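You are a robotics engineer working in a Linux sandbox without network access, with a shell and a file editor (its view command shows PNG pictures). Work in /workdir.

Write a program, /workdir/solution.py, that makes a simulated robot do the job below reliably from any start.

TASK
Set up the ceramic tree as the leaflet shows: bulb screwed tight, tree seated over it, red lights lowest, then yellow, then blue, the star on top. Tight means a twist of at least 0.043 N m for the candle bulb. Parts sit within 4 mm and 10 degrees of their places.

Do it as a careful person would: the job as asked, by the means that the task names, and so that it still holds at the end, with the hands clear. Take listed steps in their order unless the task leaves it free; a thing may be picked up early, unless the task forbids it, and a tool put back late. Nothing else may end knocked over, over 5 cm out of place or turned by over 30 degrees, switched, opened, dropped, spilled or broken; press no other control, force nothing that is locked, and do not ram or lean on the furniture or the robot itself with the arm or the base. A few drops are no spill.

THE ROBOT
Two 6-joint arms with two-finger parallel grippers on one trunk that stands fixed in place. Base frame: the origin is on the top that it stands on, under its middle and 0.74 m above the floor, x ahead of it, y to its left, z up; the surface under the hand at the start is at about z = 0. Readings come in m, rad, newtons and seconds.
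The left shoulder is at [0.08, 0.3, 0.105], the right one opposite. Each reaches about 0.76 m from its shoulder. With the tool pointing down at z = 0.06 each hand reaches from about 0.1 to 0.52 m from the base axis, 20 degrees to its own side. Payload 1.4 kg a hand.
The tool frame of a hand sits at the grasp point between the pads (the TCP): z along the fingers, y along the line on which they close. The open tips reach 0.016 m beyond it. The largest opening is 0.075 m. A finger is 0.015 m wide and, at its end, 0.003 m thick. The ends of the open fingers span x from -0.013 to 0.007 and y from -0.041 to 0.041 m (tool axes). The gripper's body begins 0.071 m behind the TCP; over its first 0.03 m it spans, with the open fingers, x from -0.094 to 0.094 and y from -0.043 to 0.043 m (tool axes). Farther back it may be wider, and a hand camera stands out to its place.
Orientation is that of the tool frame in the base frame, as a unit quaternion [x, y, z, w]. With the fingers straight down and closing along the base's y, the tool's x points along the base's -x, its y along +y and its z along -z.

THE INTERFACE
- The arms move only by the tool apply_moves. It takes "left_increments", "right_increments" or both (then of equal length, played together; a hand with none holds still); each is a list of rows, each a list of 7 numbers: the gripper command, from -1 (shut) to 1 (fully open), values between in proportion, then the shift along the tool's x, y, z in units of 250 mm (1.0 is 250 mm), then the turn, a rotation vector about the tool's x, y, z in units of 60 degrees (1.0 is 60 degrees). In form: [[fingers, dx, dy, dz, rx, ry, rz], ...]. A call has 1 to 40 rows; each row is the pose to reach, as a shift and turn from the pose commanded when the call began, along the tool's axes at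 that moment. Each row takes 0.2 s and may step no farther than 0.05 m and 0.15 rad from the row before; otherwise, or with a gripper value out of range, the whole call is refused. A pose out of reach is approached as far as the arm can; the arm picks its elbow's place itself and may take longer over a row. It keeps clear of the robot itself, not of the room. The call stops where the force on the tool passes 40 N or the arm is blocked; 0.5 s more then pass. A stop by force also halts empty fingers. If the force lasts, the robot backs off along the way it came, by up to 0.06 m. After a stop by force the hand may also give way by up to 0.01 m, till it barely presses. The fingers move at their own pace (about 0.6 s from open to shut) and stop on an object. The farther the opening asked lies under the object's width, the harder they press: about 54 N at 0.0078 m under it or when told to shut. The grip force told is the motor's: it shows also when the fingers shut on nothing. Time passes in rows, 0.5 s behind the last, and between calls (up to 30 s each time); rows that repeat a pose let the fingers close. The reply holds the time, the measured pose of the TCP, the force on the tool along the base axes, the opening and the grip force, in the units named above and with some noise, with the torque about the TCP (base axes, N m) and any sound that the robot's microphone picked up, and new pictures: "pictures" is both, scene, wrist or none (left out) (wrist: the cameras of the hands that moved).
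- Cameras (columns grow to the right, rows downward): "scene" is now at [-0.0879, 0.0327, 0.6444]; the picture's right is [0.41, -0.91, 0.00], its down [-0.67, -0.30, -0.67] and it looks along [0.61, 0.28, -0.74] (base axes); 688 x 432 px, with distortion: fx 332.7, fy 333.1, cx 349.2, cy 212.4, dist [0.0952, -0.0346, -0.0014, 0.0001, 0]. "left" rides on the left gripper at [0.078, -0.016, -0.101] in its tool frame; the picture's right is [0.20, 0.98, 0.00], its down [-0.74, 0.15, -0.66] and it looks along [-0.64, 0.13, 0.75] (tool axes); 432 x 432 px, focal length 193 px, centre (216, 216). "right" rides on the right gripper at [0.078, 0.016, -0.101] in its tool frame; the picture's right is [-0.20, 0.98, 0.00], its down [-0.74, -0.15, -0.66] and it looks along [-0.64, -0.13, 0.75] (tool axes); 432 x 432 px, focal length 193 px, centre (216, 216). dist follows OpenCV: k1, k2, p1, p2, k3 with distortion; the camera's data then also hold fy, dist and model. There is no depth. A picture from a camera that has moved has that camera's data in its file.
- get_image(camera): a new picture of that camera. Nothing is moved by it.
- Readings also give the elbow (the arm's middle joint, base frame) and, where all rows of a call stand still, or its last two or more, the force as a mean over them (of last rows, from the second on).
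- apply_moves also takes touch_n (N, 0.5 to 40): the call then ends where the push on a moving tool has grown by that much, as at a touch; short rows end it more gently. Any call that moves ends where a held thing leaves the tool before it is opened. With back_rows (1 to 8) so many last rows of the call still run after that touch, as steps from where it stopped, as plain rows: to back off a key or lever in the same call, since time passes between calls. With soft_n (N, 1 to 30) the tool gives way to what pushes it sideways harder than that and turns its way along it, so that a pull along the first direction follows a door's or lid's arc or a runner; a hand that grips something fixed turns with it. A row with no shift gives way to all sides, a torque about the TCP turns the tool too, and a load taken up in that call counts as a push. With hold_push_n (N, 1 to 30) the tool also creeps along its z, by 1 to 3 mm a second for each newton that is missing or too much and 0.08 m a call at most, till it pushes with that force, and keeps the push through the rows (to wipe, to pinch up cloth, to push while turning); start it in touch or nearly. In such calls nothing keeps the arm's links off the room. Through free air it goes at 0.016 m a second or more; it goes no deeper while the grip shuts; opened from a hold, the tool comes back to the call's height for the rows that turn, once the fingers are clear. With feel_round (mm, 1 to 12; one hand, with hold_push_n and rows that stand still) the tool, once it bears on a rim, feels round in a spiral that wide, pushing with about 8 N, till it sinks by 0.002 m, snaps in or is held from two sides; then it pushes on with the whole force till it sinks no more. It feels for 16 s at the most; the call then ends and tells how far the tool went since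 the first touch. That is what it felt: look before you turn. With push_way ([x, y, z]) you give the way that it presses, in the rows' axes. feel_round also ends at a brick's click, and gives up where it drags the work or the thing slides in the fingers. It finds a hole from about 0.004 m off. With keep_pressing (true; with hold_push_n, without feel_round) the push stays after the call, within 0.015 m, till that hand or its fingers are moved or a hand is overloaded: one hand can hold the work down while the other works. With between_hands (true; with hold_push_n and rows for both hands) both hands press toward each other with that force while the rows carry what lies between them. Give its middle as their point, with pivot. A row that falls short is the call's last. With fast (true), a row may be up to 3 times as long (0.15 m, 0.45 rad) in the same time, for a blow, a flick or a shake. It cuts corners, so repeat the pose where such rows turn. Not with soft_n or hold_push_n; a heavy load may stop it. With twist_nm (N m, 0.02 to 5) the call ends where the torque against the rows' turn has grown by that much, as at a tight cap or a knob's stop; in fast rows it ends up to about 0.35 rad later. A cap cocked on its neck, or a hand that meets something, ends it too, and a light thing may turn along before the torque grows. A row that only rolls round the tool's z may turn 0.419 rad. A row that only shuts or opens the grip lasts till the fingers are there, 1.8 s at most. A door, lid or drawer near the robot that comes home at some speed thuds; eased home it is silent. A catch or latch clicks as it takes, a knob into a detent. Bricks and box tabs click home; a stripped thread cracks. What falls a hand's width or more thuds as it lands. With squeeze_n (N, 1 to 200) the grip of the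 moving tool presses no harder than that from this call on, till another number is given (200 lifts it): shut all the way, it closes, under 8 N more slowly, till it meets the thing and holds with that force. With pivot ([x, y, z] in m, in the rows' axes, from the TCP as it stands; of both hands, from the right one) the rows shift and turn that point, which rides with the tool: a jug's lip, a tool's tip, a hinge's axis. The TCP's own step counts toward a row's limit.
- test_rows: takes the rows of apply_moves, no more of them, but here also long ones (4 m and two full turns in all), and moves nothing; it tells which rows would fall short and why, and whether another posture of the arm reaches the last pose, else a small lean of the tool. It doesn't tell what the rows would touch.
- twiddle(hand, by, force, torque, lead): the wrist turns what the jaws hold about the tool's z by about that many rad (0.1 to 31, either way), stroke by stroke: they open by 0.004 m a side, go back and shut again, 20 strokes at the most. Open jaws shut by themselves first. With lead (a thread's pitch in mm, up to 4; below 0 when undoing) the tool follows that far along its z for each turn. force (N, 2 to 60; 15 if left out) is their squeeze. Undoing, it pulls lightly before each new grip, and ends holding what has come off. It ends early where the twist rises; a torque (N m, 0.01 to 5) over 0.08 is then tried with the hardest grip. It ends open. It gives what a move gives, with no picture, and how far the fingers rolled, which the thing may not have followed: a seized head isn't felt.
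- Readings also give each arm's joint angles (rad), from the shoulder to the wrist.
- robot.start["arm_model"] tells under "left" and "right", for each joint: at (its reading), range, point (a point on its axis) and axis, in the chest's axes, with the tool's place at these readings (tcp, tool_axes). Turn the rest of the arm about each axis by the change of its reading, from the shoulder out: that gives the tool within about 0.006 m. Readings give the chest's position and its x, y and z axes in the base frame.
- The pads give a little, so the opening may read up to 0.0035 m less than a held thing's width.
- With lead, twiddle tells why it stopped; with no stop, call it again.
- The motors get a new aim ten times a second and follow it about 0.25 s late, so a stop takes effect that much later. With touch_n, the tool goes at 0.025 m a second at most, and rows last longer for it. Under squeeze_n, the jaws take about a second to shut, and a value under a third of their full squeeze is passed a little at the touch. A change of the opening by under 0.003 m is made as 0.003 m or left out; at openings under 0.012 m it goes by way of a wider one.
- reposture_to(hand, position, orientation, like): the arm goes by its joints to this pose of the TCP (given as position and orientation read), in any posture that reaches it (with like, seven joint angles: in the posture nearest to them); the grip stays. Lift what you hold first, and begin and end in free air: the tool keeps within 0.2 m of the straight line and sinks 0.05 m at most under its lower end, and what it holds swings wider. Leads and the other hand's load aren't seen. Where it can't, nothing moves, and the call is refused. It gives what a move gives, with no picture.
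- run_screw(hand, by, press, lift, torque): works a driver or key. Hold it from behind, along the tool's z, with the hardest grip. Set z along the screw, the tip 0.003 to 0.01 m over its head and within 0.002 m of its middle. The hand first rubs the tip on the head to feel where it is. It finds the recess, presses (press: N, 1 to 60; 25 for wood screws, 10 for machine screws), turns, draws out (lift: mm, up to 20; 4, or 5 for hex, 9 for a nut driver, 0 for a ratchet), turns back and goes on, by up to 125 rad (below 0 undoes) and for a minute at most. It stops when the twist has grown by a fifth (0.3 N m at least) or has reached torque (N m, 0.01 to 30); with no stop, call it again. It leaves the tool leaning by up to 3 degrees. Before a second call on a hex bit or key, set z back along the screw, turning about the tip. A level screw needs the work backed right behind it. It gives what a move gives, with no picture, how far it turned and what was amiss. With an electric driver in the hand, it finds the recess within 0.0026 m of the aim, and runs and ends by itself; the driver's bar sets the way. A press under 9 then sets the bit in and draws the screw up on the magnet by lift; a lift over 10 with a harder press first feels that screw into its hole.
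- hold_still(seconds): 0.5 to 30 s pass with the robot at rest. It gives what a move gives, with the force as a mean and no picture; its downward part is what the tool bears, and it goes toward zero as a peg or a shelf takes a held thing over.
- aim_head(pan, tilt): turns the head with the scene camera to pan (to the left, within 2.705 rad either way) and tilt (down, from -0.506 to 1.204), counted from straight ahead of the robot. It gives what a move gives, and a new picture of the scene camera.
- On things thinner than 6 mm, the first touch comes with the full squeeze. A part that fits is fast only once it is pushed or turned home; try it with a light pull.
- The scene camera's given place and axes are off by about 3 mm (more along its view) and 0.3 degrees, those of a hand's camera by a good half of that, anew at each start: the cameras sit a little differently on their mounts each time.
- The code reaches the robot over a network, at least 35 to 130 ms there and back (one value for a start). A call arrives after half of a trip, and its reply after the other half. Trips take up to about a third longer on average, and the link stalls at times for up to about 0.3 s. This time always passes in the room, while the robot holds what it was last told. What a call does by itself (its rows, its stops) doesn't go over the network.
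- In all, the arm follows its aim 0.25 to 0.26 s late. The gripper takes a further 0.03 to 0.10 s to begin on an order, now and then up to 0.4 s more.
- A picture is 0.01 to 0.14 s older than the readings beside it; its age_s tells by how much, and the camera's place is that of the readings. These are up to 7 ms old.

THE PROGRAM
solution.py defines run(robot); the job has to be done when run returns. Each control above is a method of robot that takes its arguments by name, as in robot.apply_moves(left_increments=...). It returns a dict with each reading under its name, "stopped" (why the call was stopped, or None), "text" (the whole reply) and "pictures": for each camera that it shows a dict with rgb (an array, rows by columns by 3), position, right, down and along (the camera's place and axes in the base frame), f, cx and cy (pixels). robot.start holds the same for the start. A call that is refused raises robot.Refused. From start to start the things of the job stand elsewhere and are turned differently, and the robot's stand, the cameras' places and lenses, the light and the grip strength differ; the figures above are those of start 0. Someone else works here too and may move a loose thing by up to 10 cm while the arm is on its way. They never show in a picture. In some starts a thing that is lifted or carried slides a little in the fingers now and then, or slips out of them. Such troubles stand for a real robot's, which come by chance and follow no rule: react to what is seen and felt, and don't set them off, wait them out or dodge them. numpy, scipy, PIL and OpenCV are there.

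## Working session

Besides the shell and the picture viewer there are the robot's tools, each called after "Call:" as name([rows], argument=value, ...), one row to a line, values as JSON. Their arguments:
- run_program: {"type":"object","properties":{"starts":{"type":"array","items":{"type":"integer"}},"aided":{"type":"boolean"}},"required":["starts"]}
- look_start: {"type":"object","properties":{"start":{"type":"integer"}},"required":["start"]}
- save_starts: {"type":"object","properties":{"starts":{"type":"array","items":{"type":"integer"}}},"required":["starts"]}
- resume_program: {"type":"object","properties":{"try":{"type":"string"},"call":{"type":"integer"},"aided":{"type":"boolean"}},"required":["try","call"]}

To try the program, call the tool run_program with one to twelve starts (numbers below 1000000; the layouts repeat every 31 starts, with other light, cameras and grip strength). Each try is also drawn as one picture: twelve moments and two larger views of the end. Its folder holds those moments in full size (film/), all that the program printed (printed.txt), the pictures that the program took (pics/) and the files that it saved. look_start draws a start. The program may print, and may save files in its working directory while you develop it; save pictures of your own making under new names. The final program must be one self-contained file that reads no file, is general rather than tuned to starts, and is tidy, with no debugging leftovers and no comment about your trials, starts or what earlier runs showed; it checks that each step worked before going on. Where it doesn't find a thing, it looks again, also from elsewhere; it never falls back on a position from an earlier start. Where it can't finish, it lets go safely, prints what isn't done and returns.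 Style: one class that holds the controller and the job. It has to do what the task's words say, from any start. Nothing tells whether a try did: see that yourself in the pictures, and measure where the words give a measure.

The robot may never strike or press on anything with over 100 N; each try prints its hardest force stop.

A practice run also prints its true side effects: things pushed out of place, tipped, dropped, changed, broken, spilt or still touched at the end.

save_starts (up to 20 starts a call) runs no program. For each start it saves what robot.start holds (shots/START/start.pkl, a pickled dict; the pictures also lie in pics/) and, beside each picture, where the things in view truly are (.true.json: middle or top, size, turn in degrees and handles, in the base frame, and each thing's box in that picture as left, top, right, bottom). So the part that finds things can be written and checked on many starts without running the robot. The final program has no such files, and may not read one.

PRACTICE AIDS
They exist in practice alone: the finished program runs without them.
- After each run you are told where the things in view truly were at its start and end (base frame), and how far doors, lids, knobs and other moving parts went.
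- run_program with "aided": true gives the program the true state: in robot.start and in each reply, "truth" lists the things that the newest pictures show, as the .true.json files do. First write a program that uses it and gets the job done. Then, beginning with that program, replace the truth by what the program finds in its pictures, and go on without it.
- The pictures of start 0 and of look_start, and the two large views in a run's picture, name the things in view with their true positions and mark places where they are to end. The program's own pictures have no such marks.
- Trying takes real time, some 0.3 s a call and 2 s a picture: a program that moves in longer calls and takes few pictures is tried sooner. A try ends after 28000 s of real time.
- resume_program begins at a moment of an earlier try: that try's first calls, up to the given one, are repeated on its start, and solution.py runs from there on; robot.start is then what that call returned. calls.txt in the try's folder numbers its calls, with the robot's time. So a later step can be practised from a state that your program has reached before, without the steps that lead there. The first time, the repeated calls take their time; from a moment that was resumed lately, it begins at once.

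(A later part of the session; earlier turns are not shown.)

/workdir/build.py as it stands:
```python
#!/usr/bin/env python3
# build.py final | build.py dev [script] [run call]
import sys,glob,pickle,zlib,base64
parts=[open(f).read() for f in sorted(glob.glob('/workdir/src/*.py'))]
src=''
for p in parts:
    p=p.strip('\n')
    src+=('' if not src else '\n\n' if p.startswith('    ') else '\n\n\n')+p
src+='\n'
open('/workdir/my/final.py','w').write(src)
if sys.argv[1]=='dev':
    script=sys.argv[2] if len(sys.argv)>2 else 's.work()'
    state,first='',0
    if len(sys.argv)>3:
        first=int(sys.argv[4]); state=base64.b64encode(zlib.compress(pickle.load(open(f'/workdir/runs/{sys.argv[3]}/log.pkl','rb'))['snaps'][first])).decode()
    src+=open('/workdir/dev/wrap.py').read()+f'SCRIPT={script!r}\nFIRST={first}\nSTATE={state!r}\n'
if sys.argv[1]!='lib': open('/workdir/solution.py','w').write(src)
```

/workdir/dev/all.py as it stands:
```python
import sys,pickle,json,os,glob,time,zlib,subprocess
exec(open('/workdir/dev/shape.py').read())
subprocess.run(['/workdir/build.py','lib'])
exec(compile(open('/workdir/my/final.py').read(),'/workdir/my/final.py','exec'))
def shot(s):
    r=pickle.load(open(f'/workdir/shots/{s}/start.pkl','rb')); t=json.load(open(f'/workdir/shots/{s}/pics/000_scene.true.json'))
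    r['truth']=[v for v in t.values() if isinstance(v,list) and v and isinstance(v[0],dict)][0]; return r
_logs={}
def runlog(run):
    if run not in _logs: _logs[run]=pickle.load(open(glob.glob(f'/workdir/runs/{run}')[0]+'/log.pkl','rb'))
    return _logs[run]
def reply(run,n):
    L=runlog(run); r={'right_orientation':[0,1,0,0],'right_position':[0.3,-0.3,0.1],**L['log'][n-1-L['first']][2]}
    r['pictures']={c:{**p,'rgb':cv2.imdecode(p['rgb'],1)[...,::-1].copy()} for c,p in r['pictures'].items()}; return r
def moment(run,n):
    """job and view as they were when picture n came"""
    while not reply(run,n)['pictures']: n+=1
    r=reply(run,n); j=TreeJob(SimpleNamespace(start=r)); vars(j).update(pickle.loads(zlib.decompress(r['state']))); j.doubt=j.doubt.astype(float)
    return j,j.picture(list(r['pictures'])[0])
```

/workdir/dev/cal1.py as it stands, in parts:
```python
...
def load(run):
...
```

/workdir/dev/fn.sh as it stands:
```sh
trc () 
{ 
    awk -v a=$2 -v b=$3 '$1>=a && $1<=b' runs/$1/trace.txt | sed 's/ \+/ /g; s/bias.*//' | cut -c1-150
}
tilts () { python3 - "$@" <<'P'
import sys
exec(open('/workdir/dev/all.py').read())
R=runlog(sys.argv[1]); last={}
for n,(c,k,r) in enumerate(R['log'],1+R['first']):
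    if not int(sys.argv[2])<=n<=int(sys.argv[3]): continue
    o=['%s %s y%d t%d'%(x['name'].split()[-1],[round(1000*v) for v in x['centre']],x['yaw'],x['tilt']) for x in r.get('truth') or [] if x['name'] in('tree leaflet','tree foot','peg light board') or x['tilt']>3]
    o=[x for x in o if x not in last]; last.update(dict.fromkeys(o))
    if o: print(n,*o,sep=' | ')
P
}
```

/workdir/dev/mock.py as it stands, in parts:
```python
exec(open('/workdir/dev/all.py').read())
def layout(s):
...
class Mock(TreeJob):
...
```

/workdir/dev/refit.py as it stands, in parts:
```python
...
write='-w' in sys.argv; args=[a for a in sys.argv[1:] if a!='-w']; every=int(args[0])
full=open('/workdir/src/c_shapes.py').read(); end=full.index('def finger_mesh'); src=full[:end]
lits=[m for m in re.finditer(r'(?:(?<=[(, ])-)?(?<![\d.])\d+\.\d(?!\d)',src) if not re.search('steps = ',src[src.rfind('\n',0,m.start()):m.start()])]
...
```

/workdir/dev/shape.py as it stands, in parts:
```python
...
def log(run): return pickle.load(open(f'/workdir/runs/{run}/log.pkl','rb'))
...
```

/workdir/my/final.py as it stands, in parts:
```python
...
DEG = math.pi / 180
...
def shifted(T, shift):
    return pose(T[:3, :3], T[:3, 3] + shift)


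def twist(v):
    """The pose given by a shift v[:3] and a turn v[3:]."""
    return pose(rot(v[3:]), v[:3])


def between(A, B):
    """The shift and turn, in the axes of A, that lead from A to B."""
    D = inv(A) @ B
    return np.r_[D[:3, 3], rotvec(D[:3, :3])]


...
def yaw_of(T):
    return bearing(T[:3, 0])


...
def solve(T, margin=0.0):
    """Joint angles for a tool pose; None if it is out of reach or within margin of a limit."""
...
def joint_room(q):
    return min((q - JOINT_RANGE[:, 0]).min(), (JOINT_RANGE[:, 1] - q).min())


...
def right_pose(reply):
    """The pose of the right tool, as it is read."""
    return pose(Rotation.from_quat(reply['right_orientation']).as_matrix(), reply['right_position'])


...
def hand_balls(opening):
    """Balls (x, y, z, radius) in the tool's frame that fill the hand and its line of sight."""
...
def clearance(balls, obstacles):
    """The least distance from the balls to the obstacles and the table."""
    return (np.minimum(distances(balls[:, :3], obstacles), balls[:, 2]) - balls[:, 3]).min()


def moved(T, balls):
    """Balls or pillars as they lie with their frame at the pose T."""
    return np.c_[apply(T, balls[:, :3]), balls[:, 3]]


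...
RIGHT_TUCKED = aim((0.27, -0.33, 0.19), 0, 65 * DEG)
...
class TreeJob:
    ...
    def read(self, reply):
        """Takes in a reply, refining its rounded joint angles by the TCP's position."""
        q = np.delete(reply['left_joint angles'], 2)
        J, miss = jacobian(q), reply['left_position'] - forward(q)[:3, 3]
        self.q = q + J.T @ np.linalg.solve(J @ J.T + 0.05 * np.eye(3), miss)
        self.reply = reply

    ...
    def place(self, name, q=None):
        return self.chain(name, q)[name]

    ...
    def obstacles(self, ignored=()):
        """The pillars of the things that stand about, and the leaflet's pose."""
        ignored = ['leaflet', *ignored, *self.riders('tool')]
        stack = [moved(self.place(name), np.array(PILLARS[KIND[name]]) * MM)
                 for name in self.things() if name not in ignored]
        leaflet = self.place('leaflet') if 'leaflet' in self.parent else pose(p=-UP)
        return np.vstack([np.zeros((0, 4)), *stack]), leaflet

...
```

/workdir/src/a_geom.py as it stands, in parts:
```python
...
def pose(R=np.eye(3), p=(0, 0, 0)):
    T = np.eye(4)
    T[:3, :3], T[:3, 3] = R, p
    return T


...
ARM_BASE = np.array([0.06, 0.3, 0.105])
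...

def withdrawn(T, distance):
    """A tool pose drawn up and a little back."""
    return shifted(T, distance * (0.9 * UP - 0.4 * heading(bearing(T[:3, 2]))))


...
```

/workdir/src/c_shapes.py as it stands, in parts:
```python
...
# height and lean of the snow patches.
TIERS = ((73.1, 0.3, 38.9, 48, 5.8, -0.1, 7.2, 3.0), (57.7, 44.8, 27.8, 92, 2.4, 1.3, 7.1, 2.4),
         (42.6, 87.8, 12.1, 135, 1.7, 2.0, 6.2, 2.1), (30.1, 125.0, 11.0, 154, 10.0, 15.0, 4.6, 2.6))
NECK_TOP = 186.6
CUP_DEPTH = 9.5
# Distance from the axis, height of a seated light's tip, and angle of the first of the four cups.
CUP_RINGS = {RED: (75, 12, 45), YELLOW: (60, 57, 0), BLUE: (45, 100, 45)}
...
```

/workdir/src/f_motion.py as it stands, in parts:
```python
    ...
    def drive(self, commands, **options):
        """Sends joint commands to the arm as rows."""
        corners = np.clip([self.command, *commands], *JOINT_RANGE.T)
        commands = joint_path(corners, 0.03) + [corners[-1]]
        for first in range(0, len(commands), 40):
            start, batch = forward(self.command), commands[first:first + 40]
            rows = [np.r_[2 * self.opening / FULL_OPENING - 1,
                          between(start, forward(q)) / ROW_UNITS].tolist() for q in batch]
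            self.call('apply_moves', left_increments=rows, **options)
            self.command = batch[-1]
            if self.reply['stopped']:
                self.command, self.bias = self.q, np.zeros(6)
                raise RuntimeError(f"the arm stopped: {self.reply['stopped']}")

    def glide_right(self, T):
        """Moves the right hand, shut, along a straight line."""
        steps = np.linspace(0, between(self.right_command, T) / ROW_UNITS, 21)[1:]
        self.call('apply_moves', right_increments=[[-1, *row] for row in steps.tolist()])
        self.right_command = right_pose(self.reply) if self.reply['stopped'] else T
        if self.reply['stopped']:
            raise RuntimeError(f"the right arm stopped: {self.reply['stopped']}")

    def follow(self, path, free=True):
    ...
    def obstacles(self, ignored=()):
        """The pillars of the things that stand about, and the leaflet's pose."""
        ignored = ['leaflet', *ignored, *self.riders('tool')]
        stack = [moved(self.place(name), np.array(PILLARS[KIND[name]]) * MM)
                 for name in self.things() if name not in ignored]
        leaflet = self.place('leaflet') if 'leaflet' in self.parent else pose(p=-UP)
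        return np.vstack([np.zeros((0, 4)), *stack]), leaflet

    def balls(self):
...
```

View /workdir/my/m.jpg

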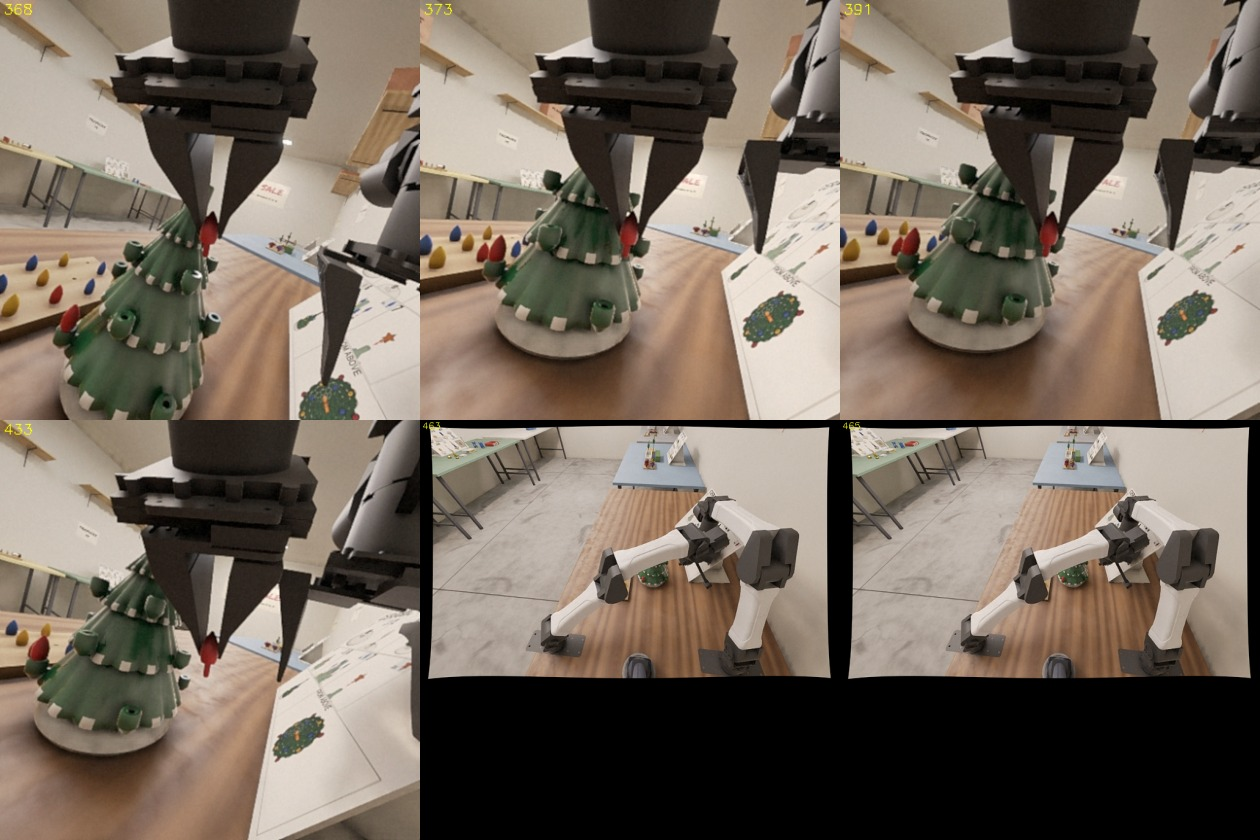

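```bash
cd /workdir; cat > /tmp/q.py <<'P'
exec(open('/workdir/dev/all.py').read())
import collections,re
R=runlog('033_start224')
for n in (56,372,374,375,390,393,461,464,467,468,469,471):
    r=R['log'][n-1-R['first']][2]
    print(n,{k:v for k,v in r.items() if 'reach' in k or 'leant' in k or k=='stopped'})
base=set(R['log'][1][2])|set(R['log'][0][2])
del _logs['033_start224']
for d in sorted(glob.glob('/workdir/runs/033*')+glob.glob('/workdir/runs/027*')):
    L=pickle.load(open(d+'/log.pkl','rb'))
    c=collections.defaultdict(list)
    for n,(_,k,r) in enumerate(L['log'],1):
        for key in r:
            if 'reach' in key or 'leant' in key or 'touch' in key: c[(key[:22],re.sub(r'[\d.]+','#',str(r[key]))[:150])].append(n)
    print(d[-13:],[(k,len(v),v[:4]) for k,v in c.items()])
for s in list(range(31)):
    try: r=shot(s); print(s,r['right_position'],end='; ')
    except Exception: pass
P
python3 /tmp/q.py 2>&1 | cut -c1-900; cat dev/wrap.py
```

```text
56 {'stopped': 'stopped in row 13 (left hand): the arm was blocked; the commanded pose is now the measured one'}
372 {'stopped': None}
374 {'stopped': None, 'left hand out of reach, approached as far as the arm can': 'row 5 (row 5: the arm would meet the other arm; short by 0.004 m and 0.0 rad)', 'the left forearm leant on something, up to 6 N': ''}
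375 {'stopped': None, 'left hand out of reach, approached as far as the arm can': 'row 4 (row 4: the arm would meet the other arm; short by 0.004 m and 0.017 rad)'}
390 {'stopped': None, 'left hand out of reach, approached as far as the arm can': 'row 7 (row 7: the arm would meet the other arm; short by 0.004 m and 0.0 rad)', 'the left forearm leant on something, up to 4 N': ''}
393 {'stopped': None, 'the left forearm leant on something, up to 4 N': ''}
461 {'stopped': None}
464 {'stopped': None, 'left hand out of reach, approached as far as the arm can': 'row 1 (row 1: the arm would meet the other arm; short by 0.005 m and 0.0 rad)'}
467 {'stopped': None, 'left hand out of reach, approached as far as the arm can': "row 3 (row 3: the arm can't take that pose from this posture; short by 0.014 m and 0.035 rad)"}
468 {'stopped': 'stopped in row 1 (left hand): the arm was blocked; the commanded pose is now the measured one'}
469 {'stopped': None, 'left hand out of reach, approached as far as the arm can': 'row 8 (row 8: the arm would meet the other arm; short by 0.021 m and 0.035 rad)'}
471 {'stopped': None, 'left hand out of reach, approached as far as the arm can': 'row 1 (row 1: the arm would meet the other arm; short by 0.014 m and 0.0 rad)'}
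/027_start196 []
/027_start199 []
/027_start201 []
/027_start207 []
/027_start208 []
/027_start209 []
/027_start210 []
/027_start211 []
/027_start213 []
/027_start214 []
/027_start215 []
/027_start216 []
/033_start205 []
/033_start217 []
/033_start218 []
/033_start219 []
/033_start220 []
/033_start221 []
/033_start222 []
/033_start223 []
/033_start224 [(('left hand out of reach', 'row # (row #: the arm would meet the other arm; short by # m and # rad)'), 18, [374, 375, 377, 378]), (('the left forearm leant', ''), 6, [374, 390, 391, 392]), (('left hand out of reach', "row # (row #: the arm can't take that pose from this posture; short by # m and # rad)"), 3, [467, 473, 474])]
/033_start225 []
/033_start226 []
/033_start236 []
0 [0.2929, -0.3773, 0.1254]; 1 [0.3795, -0.4089, 0.1311]; 2 [0.306, -0.3001, 0.1259]; 3 [0.3034, -0.2976, 0.1273]; 4 [0.3999, -0.2968, 0.1238]; 5 [0.3792, -0.4084, 0.1198]; 6 [0.3781, -0.4065, 0.1242]; 7 [0.3882, -0.2202, 0.1293]; 8 [0.3804, -0.4072, 0.1207]; 9 [0.305, -0.2974, 0.1273]; 10 [0.3882, -0.2203, 0.1204]; 11 [0.3795, -0.4078, 0.1209]; 12 [0.3794, -0.4084, 0.1199]; 13 [0.3799, -0.4079, 0.1213]; 14 [0.3886, -0.2201, 0.1252]; 15 [0.3785, -0.4071, 0.1248]; 16 [0.3053, -0.2973, 0.1251]; 17 [0.3883, -0.2207, 0.1252]; 18 [0.3866, -0.221, 0.1225]; 19 [0.3977, -0.2968, 0.1204]; 20 [0.3981, -0.2978, 0.1203]; 21 [0.3795, -0.408, 0.1235]; 22 [0.3774, -0.4079, 0.13]; 23 [0.3059, -0.2977, 0.1263]; 24 [0.3795, -0.4074, 0.12]; 25 [0.307, -0.2974, 0.1252]; 27 [0.3795, -0.4071, 0.1277]; 28 [0.387, -0.2207, 0.1216]; 29 [0.377, -0.4066, 0.1243]; 30 [0.3779, -0.4083, 0.1229]; 


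# ================= development wrapper =================
import pickle, traceback, base64, zlib, time
TRUE_NAME={'foot':'tree foot','tree':'glazed tree','bulb':'candle bulb','star':'tree star','board':'peg light board','leaflet':'tree leaflet'}
class Dev(TreeJob):
    def __init__(s,robot):
        s._log=[]; s._n=0; s._lines=[]; s._snaps={}; s._pics=0; s._sights=[]; s._brief=[]
        super().__init__(robot)
    def note(s,*a,brief=False):
        line='%d '%s._n+' '.join(str(x) for x in a); s._lines.append(line)
        if brief: s._brief.append(line)
    def state(s): return pickle.dumps({k:v for k,v in vars(s).items() if k[0]!='_' and k not in('robot','reply')})
    def call(s,control,**k):
        s._n+=1
        super().call(control,**k)
        r={a:b for a,b in s.reply.items() if not a.startswith(('right','chest')) and a not in('pictures','text')}
        extra=[l for l in s.reply['text'].split('\n') if l and not l.startswith(('left','right','chest','head','time','truth','stops so'))]
        if extra and control!='get_image' and control!='aim_head': s.note('TEXT',extra,brief=True)
        r['pictures']={c:{**p,'rgb':cv2.imencode('.jpg',np.ascontiguousarray(p['rgb'][...,::-1]),[cv2.IMWRITE_JPEG_QUALITY,96,cv2.IMWRITE_JPEG_SAMPLING_FACTOR,cv2.IMWRITE_JPEG_SAMPLING_FACTOR_444])[1]} for c,p in s.reply.get('pictures',{}).items()}
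        s._pics+=len(r['pictures'])
        r['q']=s.q
        if r['pictures']:
            d=pickle.loads(s.state()); d['doubt']=d['doubt'].astype(np.float32); r['state']=zlib.compress(pickle.dumps(d),1)
        s._log.append((control,{a:b for a,b in k.items() if a!='left_increments'},r))
    def follow(s,path,free=True):
        q0=s.q; out=super().follow(path,free); s._log[-1][2].update(goal=path[-1],command=s.command,free=free)
        s.note('  move',len(path),'by',np.round((forward(path[-1])-forward(q0))[:3,3]*1000,1),'err',np.round((forward(path[-1])-forward(s.q))[:3,3]*1000,1),'bias',np.round(s.bias*1000).astype(int),'' if free else s.reply['left_torque']); return out
    def true(s,name):
        T=s.place(name); m=MESHES[KIND[name]].points; c=apply(T,[0,0,{'tree':0.0936,'foot':0.027,'board':0.008,'bulb':0.0247,'star':0.029,'leaflet':0.133}.get(name,0.0165)])
        ts=[t for t in s.reply.get('truth',[]) if t['name']==TRUE_NAME.get(name,'peg light')]
        if not ts: return None
        t=min(ts,key=lambda t:np.linalg.norm(t['centre']-c))
        return np.round((c-t['centre'])*1000,1),round(wrap(yaw_of(T)/DEG-t['yaw'],90)),round(tilt_of(T)/DEG,1),t['tilt']
    def short(s):
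        s._short=1; s.work()
    def screw_bulb(s):
        if not hasattr(s,'_short'): return TreeJob.screw_bulb(s)
        s.let_go(0.036); s.back_off(0.06); s.seats['bulb']=BULB_SEAT
    def undone(s):
        return [] if hasattr(s,'_short') and len(s.seats)>2 else super().undone()
    def shows(s,view,name):
        mask = render(view, s.mesh([name], view.camera))[0] + 5 * MM < s.cover(view, [name])
        s.note(' shows',view.camera,name,mask.sum(),'%.2f'%(view.suits[mask, KIND[name]].sum()/max(1,mask.sum()))); return super().shows(view,name)
    def finish(s):
        s._skip=1; s.work()
    def survey(s):
        if not vars(s).pop('_skip',0): TreeJob.survey(s)
    def sight(s,view,name,slack=0):
        f=super().sight(view,name,slack)
        if not f: s.note(' sight',view.camera,name,'none')
        elif not f.good: s.note(' sight',view.camera,name,'BAD sh %.2f n %d sur %.1f'%(f.share,f.count,f.surprise),'slack'*bool(np.any(slack)),np.round(f.change/np.repeat([MM,DEG],3),1))
        return f
    def believe(s,f):
        super().believe(f)
        if hasattr(f,'share'): s.note(' saw',f.name,'sh %.2f n %d sur %.1f'%(f.share,f.count,f.surprise),'SLACK'*bool(np.any(f.slack)),np.round(f.change/np.repeat([MM,DEG],3),1),'at',np.round(s.spot(f.name)*1000,1),'yaw%d'%(yaw_of(s.place(f.name))/DEG) if f.name=='leaflet' else '','err',*(s.true(f.name) or ()))
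def traced(name):
    g=getattr(Dev,name)
    def f(s,*a,**k):
        if name in STEPS: s._snaps.setdefault(s._n,s.state())
        s.note('>',name,*[x for x in a if isinstance(x,(str,int))],'t=%.0f'%s.reply['time'])
        try: return g(s,*a,**k)
        except RuntimeError as e:
            if not hasattr(e,'told'): e.told=1; s.note('SETBACK',name,e); print(s._n,name,end=' ')
            raise
    setattr(Dev,name,f)
STEPS=[n for n in 'fetch_foot fetch_tree set_bulb screw_bulb seat_tree set_light turn_tree set_star recover wind_up retrieve inspect clear_leaflet return_leaflet make_way straighten'.split() if hasattr(TreeJob,n)]
for _n in STEPS+[n for n in 'survey close_in shut let_go drag pick insert travel put_back'.split() if hasattr(TreeJob,n)]: traced(_n)
def run(robot):
    np.set_printoptions(precision=2,suppress=True,linewidth=200)
    s=Dev(robot); t0=time.process_time()
    try:
        if STATE: vars(s).update(pickle.loads(zlib.decompress(base64.b64decode(STATE)))); s._n=FIRST; s.read(robot.start)
        else: s.find_camera()
        exec(SCRIPT,{**globals(),"s":s})
    except Exception: s.note(traceback.format_exc()[-700:],brief=True)
    pickle.dump(dict(log=s._log,snaps=s._snaps,first=FIRST),open('log.pkl','wb')); open('trace.txt','w').write('\n'.join(s._lines)+'\n')
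    print('\n'.join(l[:300 if i<len(s._brief)-1 else 800] for i,l in enumerate(s._brief))[-1200:]); print('calls',s._n,'pics',s._pics,'cpu %.0f'%(time.process_time()-t0))
```

```bash
cd /workdir; cat > /tmp/q.py <<'P'
import collections,re,glob,pickle
for d in sorted(glob.glob('/workdir/runs/*')):
    if d[-12:-9] in('027','033'): continue
    try: L=pickle.load(open(d+'/log.pkl','rb'))
    except Exception: continue
    if not isinstance(L,dict) or 'log' not in L: continue
    c=collections.defaultdict(list)
    for n,e in enumerate(L['log'],1):
        r=e[2]
        for key in r:
            if 'reach' in key or 'leant' in key or 'touch' in key: c[(key[:22],re.sub(r'[\d.]+','#',str(r[key]))[:90])].append(n)
    if c: print(d[-13:],[(k,len(v),v[:4]) for k,v in c.items()])
P
python3 /tmp/q.py 2>&1 | cut -c1-400; . dev/fn.sh; trc 033_start224 44 75 | cut -c1-110; cat dev/mock.py; cat dev/mk.sh
```

```text
44 move 2 by [19.3 8.6 1.9] err [ 0.1 -1. 0. ] 
45 saw tree sh 0.66 n 769 sur 1.3 [ 1.4 0.8 0.3 0. -0.1 0. ] at [751.3 -29.2 -0.1] err
46 move 2 by [19.4 9.2 2.5] err [-1. 0.4 -0.7] 
47 saw tree sh 0.63 n 810 sur 1.0 [ 0.8 -0.1 0.6 -0. -0.2 -0.1] at [751.3 -29.1 -0.1] err
48 move 4 by [ 1.6 4.3 -0.9] err [0.1 0.3 6.4] 
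49 saw tree sh 0.63 n 810 sur 1.0 [ 0.2 -0.3 0.6 -0. -0. -0. ] at [751.3 -29.1 -0.1] err
50 move 6 by [ 11.7 -5.3 -20.5] err [ 1.3 -0.4 -3.3] 
51 saw tree sh 0.65 n 726 sur 0.6 [ 0.4 -0.1 -0.6 0. 0. -0. ] at [751.4 -29.1 -0.1] err
52 move 6 by [ 8.7 -4.3 -21.7] err [ 0.5 1. -1.6] 
53 move 4 by [ 0.4 0.9 -1.7] err [-0. 0.3 0.3] 
54 saw tree sh 0.64 n 831 sur 0.7 [ 0.4 -0.3 0.4 -0. 0. 0. ] at [751.4 -29.1 -0.1] err
54 > shut cup t=98
55 > drag tree t=100
56 TEXT ['stopped in row 13 (left hand): the arm was blocked; the commanded pose is now the measured one']
56 SETBACK drag the arm stopped: stopped in row 13 (left hand): the arm was blocked; the commanded pose is now
56 > recover t=103
56 > let_go t=103
57 move 3 by [0. 0. 0.] err [-0. -0.1 0. ] 
59 move 12 by [-18.7 9.6 44.7] err [-0.9 1.2 2.5] 
60 sight scene tree BAD sh 0.10 n 165 sur 0.7 [ 0.8 0.3 -0.8 -0. 0. 0. ]
60 saw tree sh 0.80 n 149 sur 2.0 [18.8 -6.5 -0.1 0.1 -0. 0.8] at [719.5 -14.4 0. ] err
60 > survey t=110
60 > travel t=110
61 move 22 by [-370.5 262.4 12.8] err [-0.5 1. -0.8] 
62 saw leaflet sh 0.75 n 309 sur 0.1 [ 0.4 -0.2 0.5 -0. -0. 0. ] at [ 579.3 -285. 3.8] yaw-175 err
62 saw board sh 0.85 n 375 sur 0.5 [-1. -0.2 -1.8 -0. -0. -0. ] at [346.1 122.4 -0. ] err
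62 saw foot sh 0.89 n 149 sur 1.1 [ 0.8 1.5 1. 0.1 -0.1 0. ] at [385.3 -38.5 0. ] err
62 saw tree sh 0.75 n 272 sur 0.9 [ 2.6 -1.8 -2.5 0. 0. -0.5] at [719.9 -15. 0. ] err
63 saw board sh 0.82 n 539 sur 0.5 [-0.1 -0.2 0.4 0.1 -0. 0.1] at [346.1 122.3 -0. ] err
63 saw foot sh 0.88 n 140 sur 1.6 [-0.9 2.9 1. -0.2 0. -0.1] at [385.2 -38.1 0. ] err
63 saw tree sh 0.76 n 218 sur 1.4 [-1.4 -0.4 -1.3 0.1 0.1 -0.1] at [719.2 -15.4 -0. ] err
63 > set_bulb t=119
63 > fetch_foot t=119
63 > fetch_tree t=119
63 > close_in tree t=119
63 > travel tree t=119
64 move 19 by [ 332.4 -193.7 -2.2] err [ 1.6 -3.5 -1.4] 
65 saw tree sh 0.72 n 727 sur 1.2 [-0.1 -0.2 0.1 0.2 -0.3 -0.3] at [719.2 -15.5 0. ] err
66 move 2 by [ 12.4 -19.9 -3.5] err [ 0. -1.4 0.3] 
67 saw tree sh 0.72 n 675 sur 0.9 [ 0. -0.3 -0.1 0.1 -0.2 -0.1] at [719.2 -15.5 -0. ] err
68 move 2 by [ 10.2 -18.3 -1.7] err [ 0.4 -1.4 1.5] 
69 saw tree sh 0.68 n 717 sur 0.3 [ 0.4 -0. -0.1 0. -0. -0. ] at [719.3 -15.5 -0. ] err
70 move 2 by [ 9.2 -18.5 -0.7] err [ 0.3 0.2 -1.6] 
71 saw tree sh 0.68 n 726 sur 1.0 [-1. -0.5 -0.1 -0. -0. -0.1] at [719.2 -15.6 -0. ] err
72 move 2 by [ 7.8 -17. -4.1] err [-0.5 -0.8 -2.4] 
73 saw tree sh 0.65 n 789 sur 0.6 [-0.2 -0.1 0.1 -0.1 -0.1 -0.1] at [719.2 -15.6 -0. ] err
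74 move 4 by [-1.3 -1.5 -2.5] err [-0.8 -0.3 -1.6] 
75 saw tree sh 0.65 n 791 sur 0.8 [-0.3 -0.4 -0.1 -0. -0. -0.1] at [719.2 -15.7 -0. ] err
exec(open('/workdir/dev/all.py').read())
def layout(s):
    r=shot(s); st=truth(r,'tree star'); b=truth(r,'candle bulb'); y=bearing(st[:3,3]-b[:3,3])-math.pi/2
    return r,{'leaflet':pickle.load(open('/workdir/my/leaf.pkl','rb'))[s],'board':pose(rz(y),(st[:3,3]-rz(y)@[0.08,0.035,0])*[1,1,0]),'foot':truth(r,'tree foot'),'tree':truth(r,'glazed tree')}
class Mock(TreeJob):
    def __init__(s,start,jig=None):
        r,L=layout(start); super().__init__(SimpleNamespace(start=r)); s.width=0; s.out=[]; s.n=0; s.pics=0; s.strokes=0; s.qs=[]
        if jig: jig(L)
        for k,T in L.items(): s.assume(k,None,T,ON_TABLE)
        for p,h in HOLES.items(): s.assume(p,'board',h,IN_HOLE)
    def follow(s,path,free=True):
        s.q=s.command=path[-1]; s.n+=1; s.qs+=list(path[::3])+[path[-1]]; return 0
    def drive(s,c,**k): s.reply['left_grip_width']=s.opening or s.width; s.n+=1
    def shut(s,name,sq=200):
        s.width=GRIP_WIDTH[KIND.get(name,name)]; super().shut(name,sq); T=s.place('tool')
        if name=='bulb' and s.parent[name]=='foot':
            s.strokes+=1; s.local['bulb']=BULB_SEAT; s.reply['left_torque']=[0,0,0.2*(s.strokes>2)]
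        elif name in('foot','tree','cup'): s.out.append('%s(az%d,p%d,e%.2f)'%(name,(bearing(T[:3,2])-outward(T[:3,3]))/DEG,-math.asin(T[2,2])/DEG,s.q[2]))
    def drag(s,name,route):
        a=s.spot(name); super().drag(name,route); s.out.append('r%.3f>%.3f'%(reach_of(a),reach_of(s.spot(name))))
    def picture(s,camera): s.pics+=1; return SimpleNamespace(camera=camera)
    def see(s,view,name): return True
    def undone(s):
        return [] if 'SHORT' in os.environ and 'tree' in s.seats else super().undone()
    def glide_right(s,T): s.out.append('R%s'%np.round(T[:2,3],3))
    def shows(s,*a): return True
    def sight(s,*a): return None
    def call(s,*a,**k): pass
    def seek(s,*a): return True
    def find_camera(s): pass
    def plan_screwing(s):
        p=super().plan_screwing(); s.out.append('screw%d:%d'%(p[0],(p[2]-p[1])/DEG)); return p
    def plan_light(s,c):
        p=super().plan_light(c); s.out.append('%s%.0f/%d'%(p[1][0],p[0],round(-math.asin(p[2][2,2])/DEG)) if p[0]>0 else ''); return p
    def turn_tree(s,a):
        y=yaw_of(s.place('tree')); super().turn_tree(a); s.out[-1]='T%d'%(wrap(yaw_of(s.place('tree'))-y)/DEG)
    def pick(s,name,g,*a):
        if name=='star': s.out.append('star%d,%d'%(wrap(bearing(g[:3,2])-yaw_of(s.place('star')),math.pi)/DEG,-math.asin(g[2,2])/DEG))
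        super().pick(name,g,*a)
if __name__=='__main__':
    for st in map(int,sys.argv[1:]) if len(sys.argv)>1 else [i for i in range(31) if i!=26]:
        m=Mock(st); t=time.time()
        try: m.work()
        except RuntimeError as e: m.out.append('FAIL '+str(e))
        print(st,*(m.out[:m.out.index(next(o for o in m.out if o[:1]=='r' and '/' in o))] if 'star' in m.seats and 'ALL' not in os.environ else m.out),np.round(m.spot('foot')[:2],2),m.n,m.pics,'%.0fs'%(time.time()-t))
(python3 dev/mock.py 0 1 2 3 4 5 6 7 8 9 10 11 12 13 14 > /tmp/m1 & sleep 2; python3 dev/mock.py 15 16 17 18 20 21 22 23 24 25 57 27 28 29 30 >/tmp/m2; wait) 2>&1 | tail -5; cat /tmp/m1 /tmp/m2 | grep -v "is set up" | uniq | sed 's/ \+/ /g' | cut -c1-200
```

```bash
cd /workdir; sed -n 140,300p src/e_belief.py
```

```text
        kept = 1 - share
        self.local['play'] = twist(between(np.eye(4), self.local['play']) * kept)
        self.doubt[SLOT['play']] *= kept
        self.doubt[:, SLOT['play']] *= kept
        self.loosen('play', ARM['play'] * (1 - kept ** 2))

    def picture(self, camera):
        if camera not in self.reply['pictures']:
            self.drive([], pictures='scene' if camera == 'scene' else 'wrist')
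        view = make_view(self.reply['pictures'].pop(camera))
        view.camera = camera
        if camera == 'scene':
            self.head = view.told
        self.renew_play(0.04)
        return view

    def mesh(self, names, frame):
        back = inv(self.place(frame))
        return joined([placed(MESHES[KIND[name]], back @ self.place(name)) for name in names])

    def cover(self, view, hidden):
        """The depth in the picture of the robot and of all things but the given ones."""
        back = inv(self.place(view.camera))
        tool = back @ self.place('tool')
        meshes = [placed(hand_mesh(self.reply['left_grip_width']), tool)]
        if view.camera == 'scene':
            meshes.append(placed(arm_mesh(self.q), tool @ inv(forward(self.q))))
        meshes += [self.mesh([name], view.camera) for name in self.things() if name not in hidden]
        return cv2.erode(render(view, joined(meshes))[0], np.ones((5, 5))) + 4 * MM

    def sight(self, view, name, slack=0):
        """Fits a thing, with the parts on it, to a picture; None if too little of it is in sight.

        slack adds to the doubt about the thing's place. After a setback, a fainter fit will do
        if it lies just where the thing is expected.
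        """
        own = [name] + [part for part in self.riders(name) if part in HOLES]
        expected = inv(self.place(view.camera)) @ self.place(name)
        slopes = self.slopes(name, view.camera)
        doubt = slopes @ self.doubt @ slopes.T + slack + fit_error(view, expected, name in HOLES)
        found = match(view, self.mesh(own, name), expected, doubt, self.cover(view, own))
        if found is None or found.count < (20 if name in HOLES else 60):
            return None
        found.name, found.slack, found.slopes, found.prior = name, slack, slopes, doubt
        found.change = between(expected, found.pose)
        lenience = 0.8 if self.setbacks and found.surprise < 2 and not np.any(slack) else 1
        found.good = found.share > LEAST_SHARE[KIND[name]] * lenience and found.surprise < 6
        return found

    def believe(self, found):
        """The Kalman filter's update with a fit."""
        self.loosen(found.name, found.slack)
        gain = self.doubt @ found.slopes.T @ np.linalg.inv(found.prior)
        for name, slot in SLOT.items():
            self.local[name] = self.local[name] @ twist(gain[slot] @ found.change)
        self.doubt -= gain @ (found.prior - found.doubt) @ gain.T
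        self.doubt = (self.doubt + self.doubt.T) / 2

    def see(self, view, name):
        """Looks for a thing where it should be, then around there.

        Gives True if it is found, False if it is missing and None if its place is out of sight.
        """
        found = self.sight(view, name)
        if found is None:
            return None
        strained = not found.good or found.surprise > 4
        slacks = {None: PUSHED, 'tool': self.in_grip(name, SLID)}
        if KIND[name] in CUPS:
            slacks['board'] = LEANING
        if (strained or found.share < SURE_SHARE) and self.parent[name] in slacks:
            wider = self.sight(view, name, slacks[self.parent[name]])
            if wider and wider.good and wider.share > found.share + (-0.05 if strained else 0.08):
                found = wider
        if found.good:
            self.believe(found)
        return bool(found.good)

    def glance(self, *names, camera='left'):
        """Takes a picture and learns what it shows of these things."""
        view = self.picture(camera)
        return [self.see(view, name) for name in names]

    def look(self, *names, also=()):
        """Takes a picture with the hand's camera, in which the named things have to show."""
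        for name, seen in zip(names, self.glance(*names, *also)):
            if not seen:
                raise RuntimeError(f'the {name} is not seen where it should be')

    def shows(self, view, name):
        """Whether a part's colour shows at its place in a picture; None if that is hidden."""
        mask = render(view, self.mesh([name], view.camera))[0] + 5 * MM < self.cover(view, [name])
        least = 0.07 if name == 'star' else 0.15
        return bool(view.suits[mask, KIND[name]].mean() > least) if mask.sum() > 20 else None

    def find_camera(self):
        """Learns how the hand's camera sits from the open fingers in its picture."""
        view = self.picture('left')
        fingers = finger_mesh(self.reply['left_grip_width'])
        tool = inv(view.told) @ forward(self.q)
        found = fit(view, fingers, tool, ARM['left'], reaches=(8, 4, 2, 2))
        carry = adjoint(found.pose)
        self.assume('left', 'tool', inv(found.pose),
                    carry @ (found.doubt + spread(0.3, 0.2, 0.4, 0, 0, 0)) @ carry.T)

    def footing(self, name):
        """The pose, over its place on the table, of a thing that stands there."""
        return TREE_SEAT if name == 'tree' and name in self.seats else np.eye(4)

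    def seek(self, view, name):
        """Searches the whole picture for a thing on the table; True if it is found."""
        known = self.sight(view, name) if name in self.parent else None
        if known and known.good and known.share > SURE_SHARE:
            return self.see(view, name)
        yaws, doubt = np.arange(0, 360, 4) * DEG, ON_TABLE
        if name in ('foot', 'tree'):
            yaws, doubt = [yaw_of(self.local[name])], ON_TABLE + spread(0, 0, 0, 0, 0, 40)
        elif name == 'leaflet':
            doubt = ON_TABLE + PROPPED_UP
        before = self.parent.copy(), self.local.copy(), self.doubt.copy()
        if name not in self.parent and name == 'board':
            for part, hole in HOLES.items():
                self.assume(part, 'board', hole, IN_HOLE)
        fits, footing = [], self.footing(name)
        for T in search(view, inv(footing) @ self.place(view.camera), MARKS[name], yaws, 4):
            self.assume(name, None, footing @ T, doubt)
            found = self.sight(view, name)
            if found and found.good and found.share > LEAST_SHARE[name] + 0.1:
                fits.append((found, footing @ T))
        if not fits:
            self.parent, self.local, self.doubt = before
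            return bool(known and self.see(view, name))
        found, self.local[name] = max(fits, key=lambda pair: pair[0].share)
        self.believe(found)
        return True

    def survey(self):
        """Parks the arm and finds the board, the foot and the tree with both cameras."""
        self.travel(PARKED)
        names = wanted = [n for n in ('board', 'foot', 'tree') if self.parent.get(n) is None]
        for pan, tilt in ((0.1, 0.8), (-0.15, 0.7), (0.3, 0.9)):
            self.call('aim_head', pan=pan, tilt=tilt)
            view = self.picture('scene')
            self.seek(view, 'leaflet')
            wanted = [name for name in wanted if not self.seek(view, name)]
            if not wanted:
                break
        view = self.picture('left')
        for name in names:
            if name not in wanted:
                found = self.sight(view, name)
                if found and found.good:
                    self.believe(found)
        wanted = [name for name in wanted if not self.seek(view, name)]
        if wanted and not self.barred():
            raise RuntimeError(f'the {wanted[0]} is not found')
```

```bash
cd /workdir; cat > /tmp/q.py <<'P'
import sys
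__name__='x'
exec(open('/workdir/dev/mock.py').read())
np.set_printoptions(precision=3,suppress=True,linewidth=200)
R=runlog('033_start224')
for n in (54,55,56,57):
    r=R['log'][n-1-R['first']][2]
    print(n,r['time'],r['left_position'],r['left_contact_force'],r['left_torque'],r['q'],r['left_grip_width'])
del _logs['033_start224'],R
for s in [i for i in range(31) if i!=26]+[57]:
    m=Mock(s); A=right_pose(m.reply); ob=m.obstacles(); balls=hand_balls(0.075)*[1,-1,1,1]
    def cl(P):
        return min(clearance(moved(a@twist(between(a,b)*t),balls),ob) for a,b in zip(P,P[1:]) for t in np.linspace(0,1,15))*1000
    def jr(P):
        qs=[solve(shifted(a@twist(between(a,b)*t),[0,0.6,0]),-1) for a,b in zip(P,P[1:]) for t in np.linspace(0,1,8)]
        return min(-9 if q is None else joint_room(q) for q in qs)
    mid=shifted(RIGHT_TUCKED,[0,A[1,3]-RIGHT_TUCKED[1,3],0])
    L=m.place('leaflet')
    print(s,A[:2,3],'leaf',L[:2,3],round(yaw_of(L)/DEG),'start %.0f end %.0f direct %.0f via %.0f room %.2f %.2f'%(cl([A,A]),cl([RIGHT_TUCKED]*2),cl([A,RIGHT_TUCKED]),cl([A,mid,RIGHT_TUCKED]),jr([A,RIGHT_TUCKED]),jr([A,mid,RIGHT_TUCKED])),'left',m.reply['left_position'][:2])
P
python3 /tmp/q.py 2>&1 | cut -c1-200
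```

```text
54 97.8 [0.6912, -0.0061, 0.1458] [0.8, -0.7, 0.6] [-0.01, 0.03, -0.03] [ 0.443  0.891  1.051 -0.166  1.545  0.037] 0.0301
55 99.5 [0.6911, -0.0062, 0.1456] [-0.9, 0.2, -0.2] [0.05, 0.02, 0.03] [ 0.443  0.892  1.052 -0.168  1.546  0.037] 0.0149
56 103.4 [0.6581, 0.0089, 0.1447] [-1.2, 1.0, 0.1] [-0.04, -0.09, -0.04] [ 0.443  0.725  1.365 -0.33   1.543  0.037] 0.0149
57 104.8 [0.6581, 0.009, 0.1447] [-1.5, 0.5, 0.9] [0.02, -0.02, -0.02] [ 0.443  0.725  1.365 -0.33   1.543  0.037] 0.0149
0 [ 0.293 -0.377] leaf [ 0.468 -0.216] 169 start 24 end -9 direct -9 via -9 room 0.20 0.20 left [0.3981, 0.2972]
1 [ 0.38  -0.409] leaf [ 0.597 -0.288] 173 start -18 end 53 direct -37 via -18 room 0.11 0.11 left [0.3977, 0.2971]
2 [ 0.306 -0.3  ] leaf [ 0.536 -0.198] -177 start -46 end 6 direct -46 via -46 room 0.19 0.19 left [0.3968, 0.2969]
3 [ 0.303 -0.298] leaf [ 0.615 -0.279] 161 start -16 end 62 direct -16 via -16 room 0.18 0.18 left [0.3984, 0.2966]
4 [ 0.4   -0.297] leaf [ 0.693 -0.249] 165 start -29 end 139 direct -29 via -29 room 0.11 0.11 left [0.3946, 0.2971]
5 [ 0.379 -0.408] leaf [ 0.531 -0.243] 174 start 17 end -2 direct -27 via -2 room 0.12 0.12 left [0.3975, 0.2969]
6 [ 0.378 -0.406] leaf [ 0.62  -0.278] 169 start 4 end 76 direct -12 via 4 room 0.11 0.11 left [0.3977, 0.2971]
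7 [ 0.388 -0.22 ] leaf [ 0.587 -0.28 ] -176 start 4 end 58 direct -7 via 4 room 0.10 0.10 left [0.3972, 0.2984]
8 [ 0.38  -0.407] leaf [ 0.517 -0.256] 174 start 1 end -5 direct -37 via -9 room 0.12 0.12 left [0.3985, 0.2967]
9 [ 0.305 -0.297] leaf [ 0.453 -0.166] -176 start -34 end -5 direct -34 via -36 room 0.19 0.19 left [0.3972, 0.297]
10 [ 0.388 -0.22 ] leaf [ 0.593 -0.304] -171 start 34 end 70 direct 26 via 34 room 0.11 0.11 left [0.3983, 0.2972]
11 [ 0.38  -0.408] leaf [ 0.491 -0.219] -161 start -9 end 1 direct -46 via -26 room 0.12 0.12 left [0.3974, 0.2967]
12 [ 0.379 -0.408] leaf [ 0.607 -0.246] -174 start -14 end 83 direct -26 via -15 room 0.12 0.12 left [0.3948, 0.2967]
13 [ 0.38  -0.408] leaf [ 0.549 -0.183] -151 start -19 end 77 direct -32 via -19 room 0.11 0.11 left [0.3966, 0.2973]
14 [ 0.389 -0.22 ] leaf [ 0.584 -0.273] -172 start 6 end 61 direct -3 via 6 room 0.11 0.11 left [0.3956, 0.2967]
15 [ 0.379 -0.407] leaf [ 0.667 -0.258] 173 start 19 end 125 direct 14 via 19 room 0.10 0.10 left [0.3973, 0.2975]
16 [ 0.305 -0.297] leaf [ 0.672 -0.228] -180 start 57 end 136 direct 57 via 57 room 0.19 0.19 left [0.3983, 0.2966]
17 [ 0.388 -0.221] leaf [ 0.641 -0.253] -168 start 12 end 124 direct 10 via 12 room 0.09 0.09 left [0.3968, 0.2972]
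18 [ 0.387 -0.221] leaf [ 0.647 -0.233] -164 start 8 end 138 direct 8 via 8 room 0.10 0.10 left [0.3968, 0.2969]
19 [ 0.398 -0.297] leaf [0.472 0.025] -95 start 49 end 174 direct 49 via 49 room 0.10 0.10 left [0.3058, 0.2972]
20 [ 0.398 -0.298] leaf [ 0.623 -0.209] 156 start -8 end 95 direct -8 via -8 room 0.10 0.10 left [0.3972, 0.297]
21 [ 0.38  -0.408] leaf [ 0.59  -0.285] 172 start -14 end 49 direct -36 via -14 room 0.11 0.11 left [0.3971, 0.2968]
22 [ 0.377 -0.408] leaf [ 0.582 -0.269] -175 start -32 end 55 direct -44 via -33 room 0.10 0.10 left [0.3975, 0.2968]
23 [ 0.306 -0.298] leaf [ 0.603 -0.209] 176 start -16 end 61 direct -16 via -16 room 0.19 0.19 left [0.3969, 0.2969]
24 [ 0.38  -0.407] leaf [ 0.592 -0.275] 160 start 21 end 37 direct 4 via 21 room 0.12 0.12 left [0.3971, 0.2972]
25 [ 0.307 -0.297] leaf [ 0.687 -0.252] -175 start 74 end 160 direct 74 via 74 room 0.20 0.20 left [0.3987, 0.2967]
27 [ 0.38  -0.407] leaf [ 0.607 -0.24 ] 175 start 24 end 66 direct -6 via 24 room 0.09 0.09 left [0.3986, 0.2968]
28 [ 0.387 -0.221] leaf [ 0.538 -0.275] -168 start 8 end 20 direct -9 via 8 room 0.10 0.10 left [0.3944, 0.2967]
29 [ 0.377 -0.407] leaf [ 0.593 -0.245] 171 start 28 end 48 direct -4 via 28 room 0.10 0.10 left [0.3979, 0.2964]
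30 [ 0.378 -0.408] leaf [ 0.589 -0.254] -175 start -20 end 63 direct -37 via -20 room 0.11 0.11 left [0.3965, 0.2966]
57 [ 0.379 -0.408] leaf [ 0.642 -0.222] -175 start 10 end 113 direct 3 via 10 room 0.12 0.12 left [0.398, 0.2972]
```

```bash
cd /workdir; cp -r src /tmp/src033; cat ed.py; cat > /tmp/e.py <<'P'
from ed import *
def rep(f,a,b):
    p='/workdir/src/'+f; s=open(p).read(); assert s.count(a)==1,(f,a,s.count(a)); open(p,'w').write(s.replace(a,b))
rep('f_motion.py','''            if self.reply['stopped']:
                self.command, self.bias = self.q, np.zeros(6)
                raise RuntimeError(f"the arm stopped: {self.reply['stopped']}")
''','''            if self.reply['stopped']:
                self.bias = np.zeros(6)
            if reason := hindrance(self.reply):
                self.command = self.q + self.bias
                raise RuntimeError(f'the arm stopped: {reason}')
''')
rep('f_motion.py','''        self.right_command = right_pose(self.reply) if self.reply['stopped'] else T
        if self.reply['stopped']:
            raise RuntimeError(f"the right arm stopped: {self.reply['stopped']}")
''','''        self.right_command = T
        if reason := hindrance(self.reply):
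            self.right_command = right_pose(self.reply)
            raise RuntimeError(f'the right arm stopped: {reason}')
''')
rep('f_motion.py','''        """The pillars of the things that stand about, and the leaflet's pose."""
''','''        """The pillars of the right arm and the things that stand about, and the leaflet's pose."""
''')
rep('f_motion.py','''        return np.vstack([np.zeros((0, 4)), *stack]), leaflet
''','''        right_arm = [(x, y, 0.5, 0.09) for x, y, _
                     in np.linspace(ARM_BASE * [1, -1, 1], self.right_command[:3, 3], 6)]
        return np.vstack([right_arm, *stack]), leaflet
''')
rep('a_geom.py','''def withdrawn(T, distance):''','''def hindrance(reply):
    """Why the rows of a move were not played to their end; None if they were."""
    short = (line for line in reply['text'].splitlines() if 'hand out of reach' in line)
    return reply['stopped'] or next(short, None)


def withdrawn(T, distance):''')
rep('c_shapes.py','''TIERS = ((73.1, 0.3, 38.9, 48, 5.8, -0.1, 7.2, 3.0), (57.7, 44.8, 27.8, 92, 2.4, 1.3, 7.1, 2.4),
         (42.6, 87.8, 12.1, 135, 1.7, 2.0, 6.2, 2.1), (30.1, 125.0, 11.0, 154, 10.0, 15.0, 4.6, 2.6))
''','''TIERS = ((73.1, 0.3, 38.9, 48, 5.8, -0.1, 7.2, 3.0),
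         (57.7, 44.8, 27.8, 92, 2.4, 1.3, 7.1, 2.4),
         (42.6, 87.8, 12.1, 135, 1.7, 2.0, 6.2, 2.1),
         (30.1, 125.0, 11.0, 154, 10.0, 15.0, 4.6, 2.6))
''')
P
PYTHONPATH=/workdir python3 /tmp/e.py; python3 - <<'P'
import pickle
r=pickle.load(open('/workdir/shots/7/start.pkl','rb')); print(r['text'][:1500])
P
grep -n "def drive" -A16 src/f_motion.py
```

```text
def sub(f,old,new,n=1):
    f='/workdir/'+(f if '/' in f else 'src/'+f); s=open(f).read()
    assert s.count(old)==n,(f,s.count(old),old[:60])
    open(f,'w').write(s.replace(old,new))
def method(f,name,new):
    """replace a def (at any indent) by new text; '' deletes"""
    import re
    f='/workdir/'+(f if '/' in f else 'src/'+f); s=open(f).read()
    m=re.search(r'^( *)def '+name+r'\(',s,re.M); ind=len(m.group(1))
    e=re.search(r'\n\n+(?= {0,%d}[^ \n])|\n*\Z'%ind,s[m.end():])
    a,b=m.start(),m.end()+e.start()
    s=s[:a]+new.strip('\n')+s[b:] if new else s[:a]+s[m.end()+e.end():]
    open(f,'w').write(s)
time: 0.0
left_position: [0.3972, 0.2984, 0.1023]
left_orientation: [0.0, 1.0, 0.004, -0.01]
left_contact_force: [-0.5, -1.0, -0.4]
left_torque: [0.0, -0.01, -0.02]
left_grip_width: 0.075
left_finger_force: 0.0
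left_joint angles: [0.007, 0.445, 0.0, 1.372, 1.344, 1.578, 0.007]
left_elbow: [0.1939, 0.2992, 0.3429]
right_position: [0.3882, -0.2202, 0.1293]
right_orientation: [0.0, 1.0, 0.0, -0.003]
right_contact_force: [-0.7, -1.0, 0.3]
right_torque: [0.03, 0.0, 0.0]
right_grip_width: 0.075
right_finger_force: 0.0
right_joint angles: [0.211, 0.433, 0.0, 1.279, 1.435, 1.569, 0.209]
right_elbow: [0.1879, -0.2729, 0.345]
chest position: [0.0, 0.0, 0.105]
chest axes: [[1.0, 0.0, 0.0], [0.0, 1.0, 0.0], [0.0, 0.0, 1.0]]
head pan, tilt: [-0.293, 0.901]
12:    def drive(self, commands, **options):
13-        """Sends joint commands to the arm as rows."""
14-        corners = np.clip([self.command, *commands], *JOINT_RANGE.T)
15-        commands = joint_path(corners, 0.03) + [corners[-1]]
16-        for first in range(0, len(commands), 40):
17-            start, batch = forward(self.command), commands[first:first + 40]
18-            rows = [np.r_[2 * self.opening / FULL_OPENING - 1,
19-                          between(start, forward(q)) / ROW_UNITS].tolist() for q in batch]
20-            self.call('apply_moves', left_increments=rows, **options)
21-            self.command = batch[-1]
22-            if self.reply['stopped']:
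23-                self.bias = np.zeros(6)
24-            if reason := hindrance(self.reply):
25-                self.command = self.q + self.bias
26-                raise RuntimeError(f'the arm stopped: {reason}')
27-
28-    def glide_right(self, T):
```

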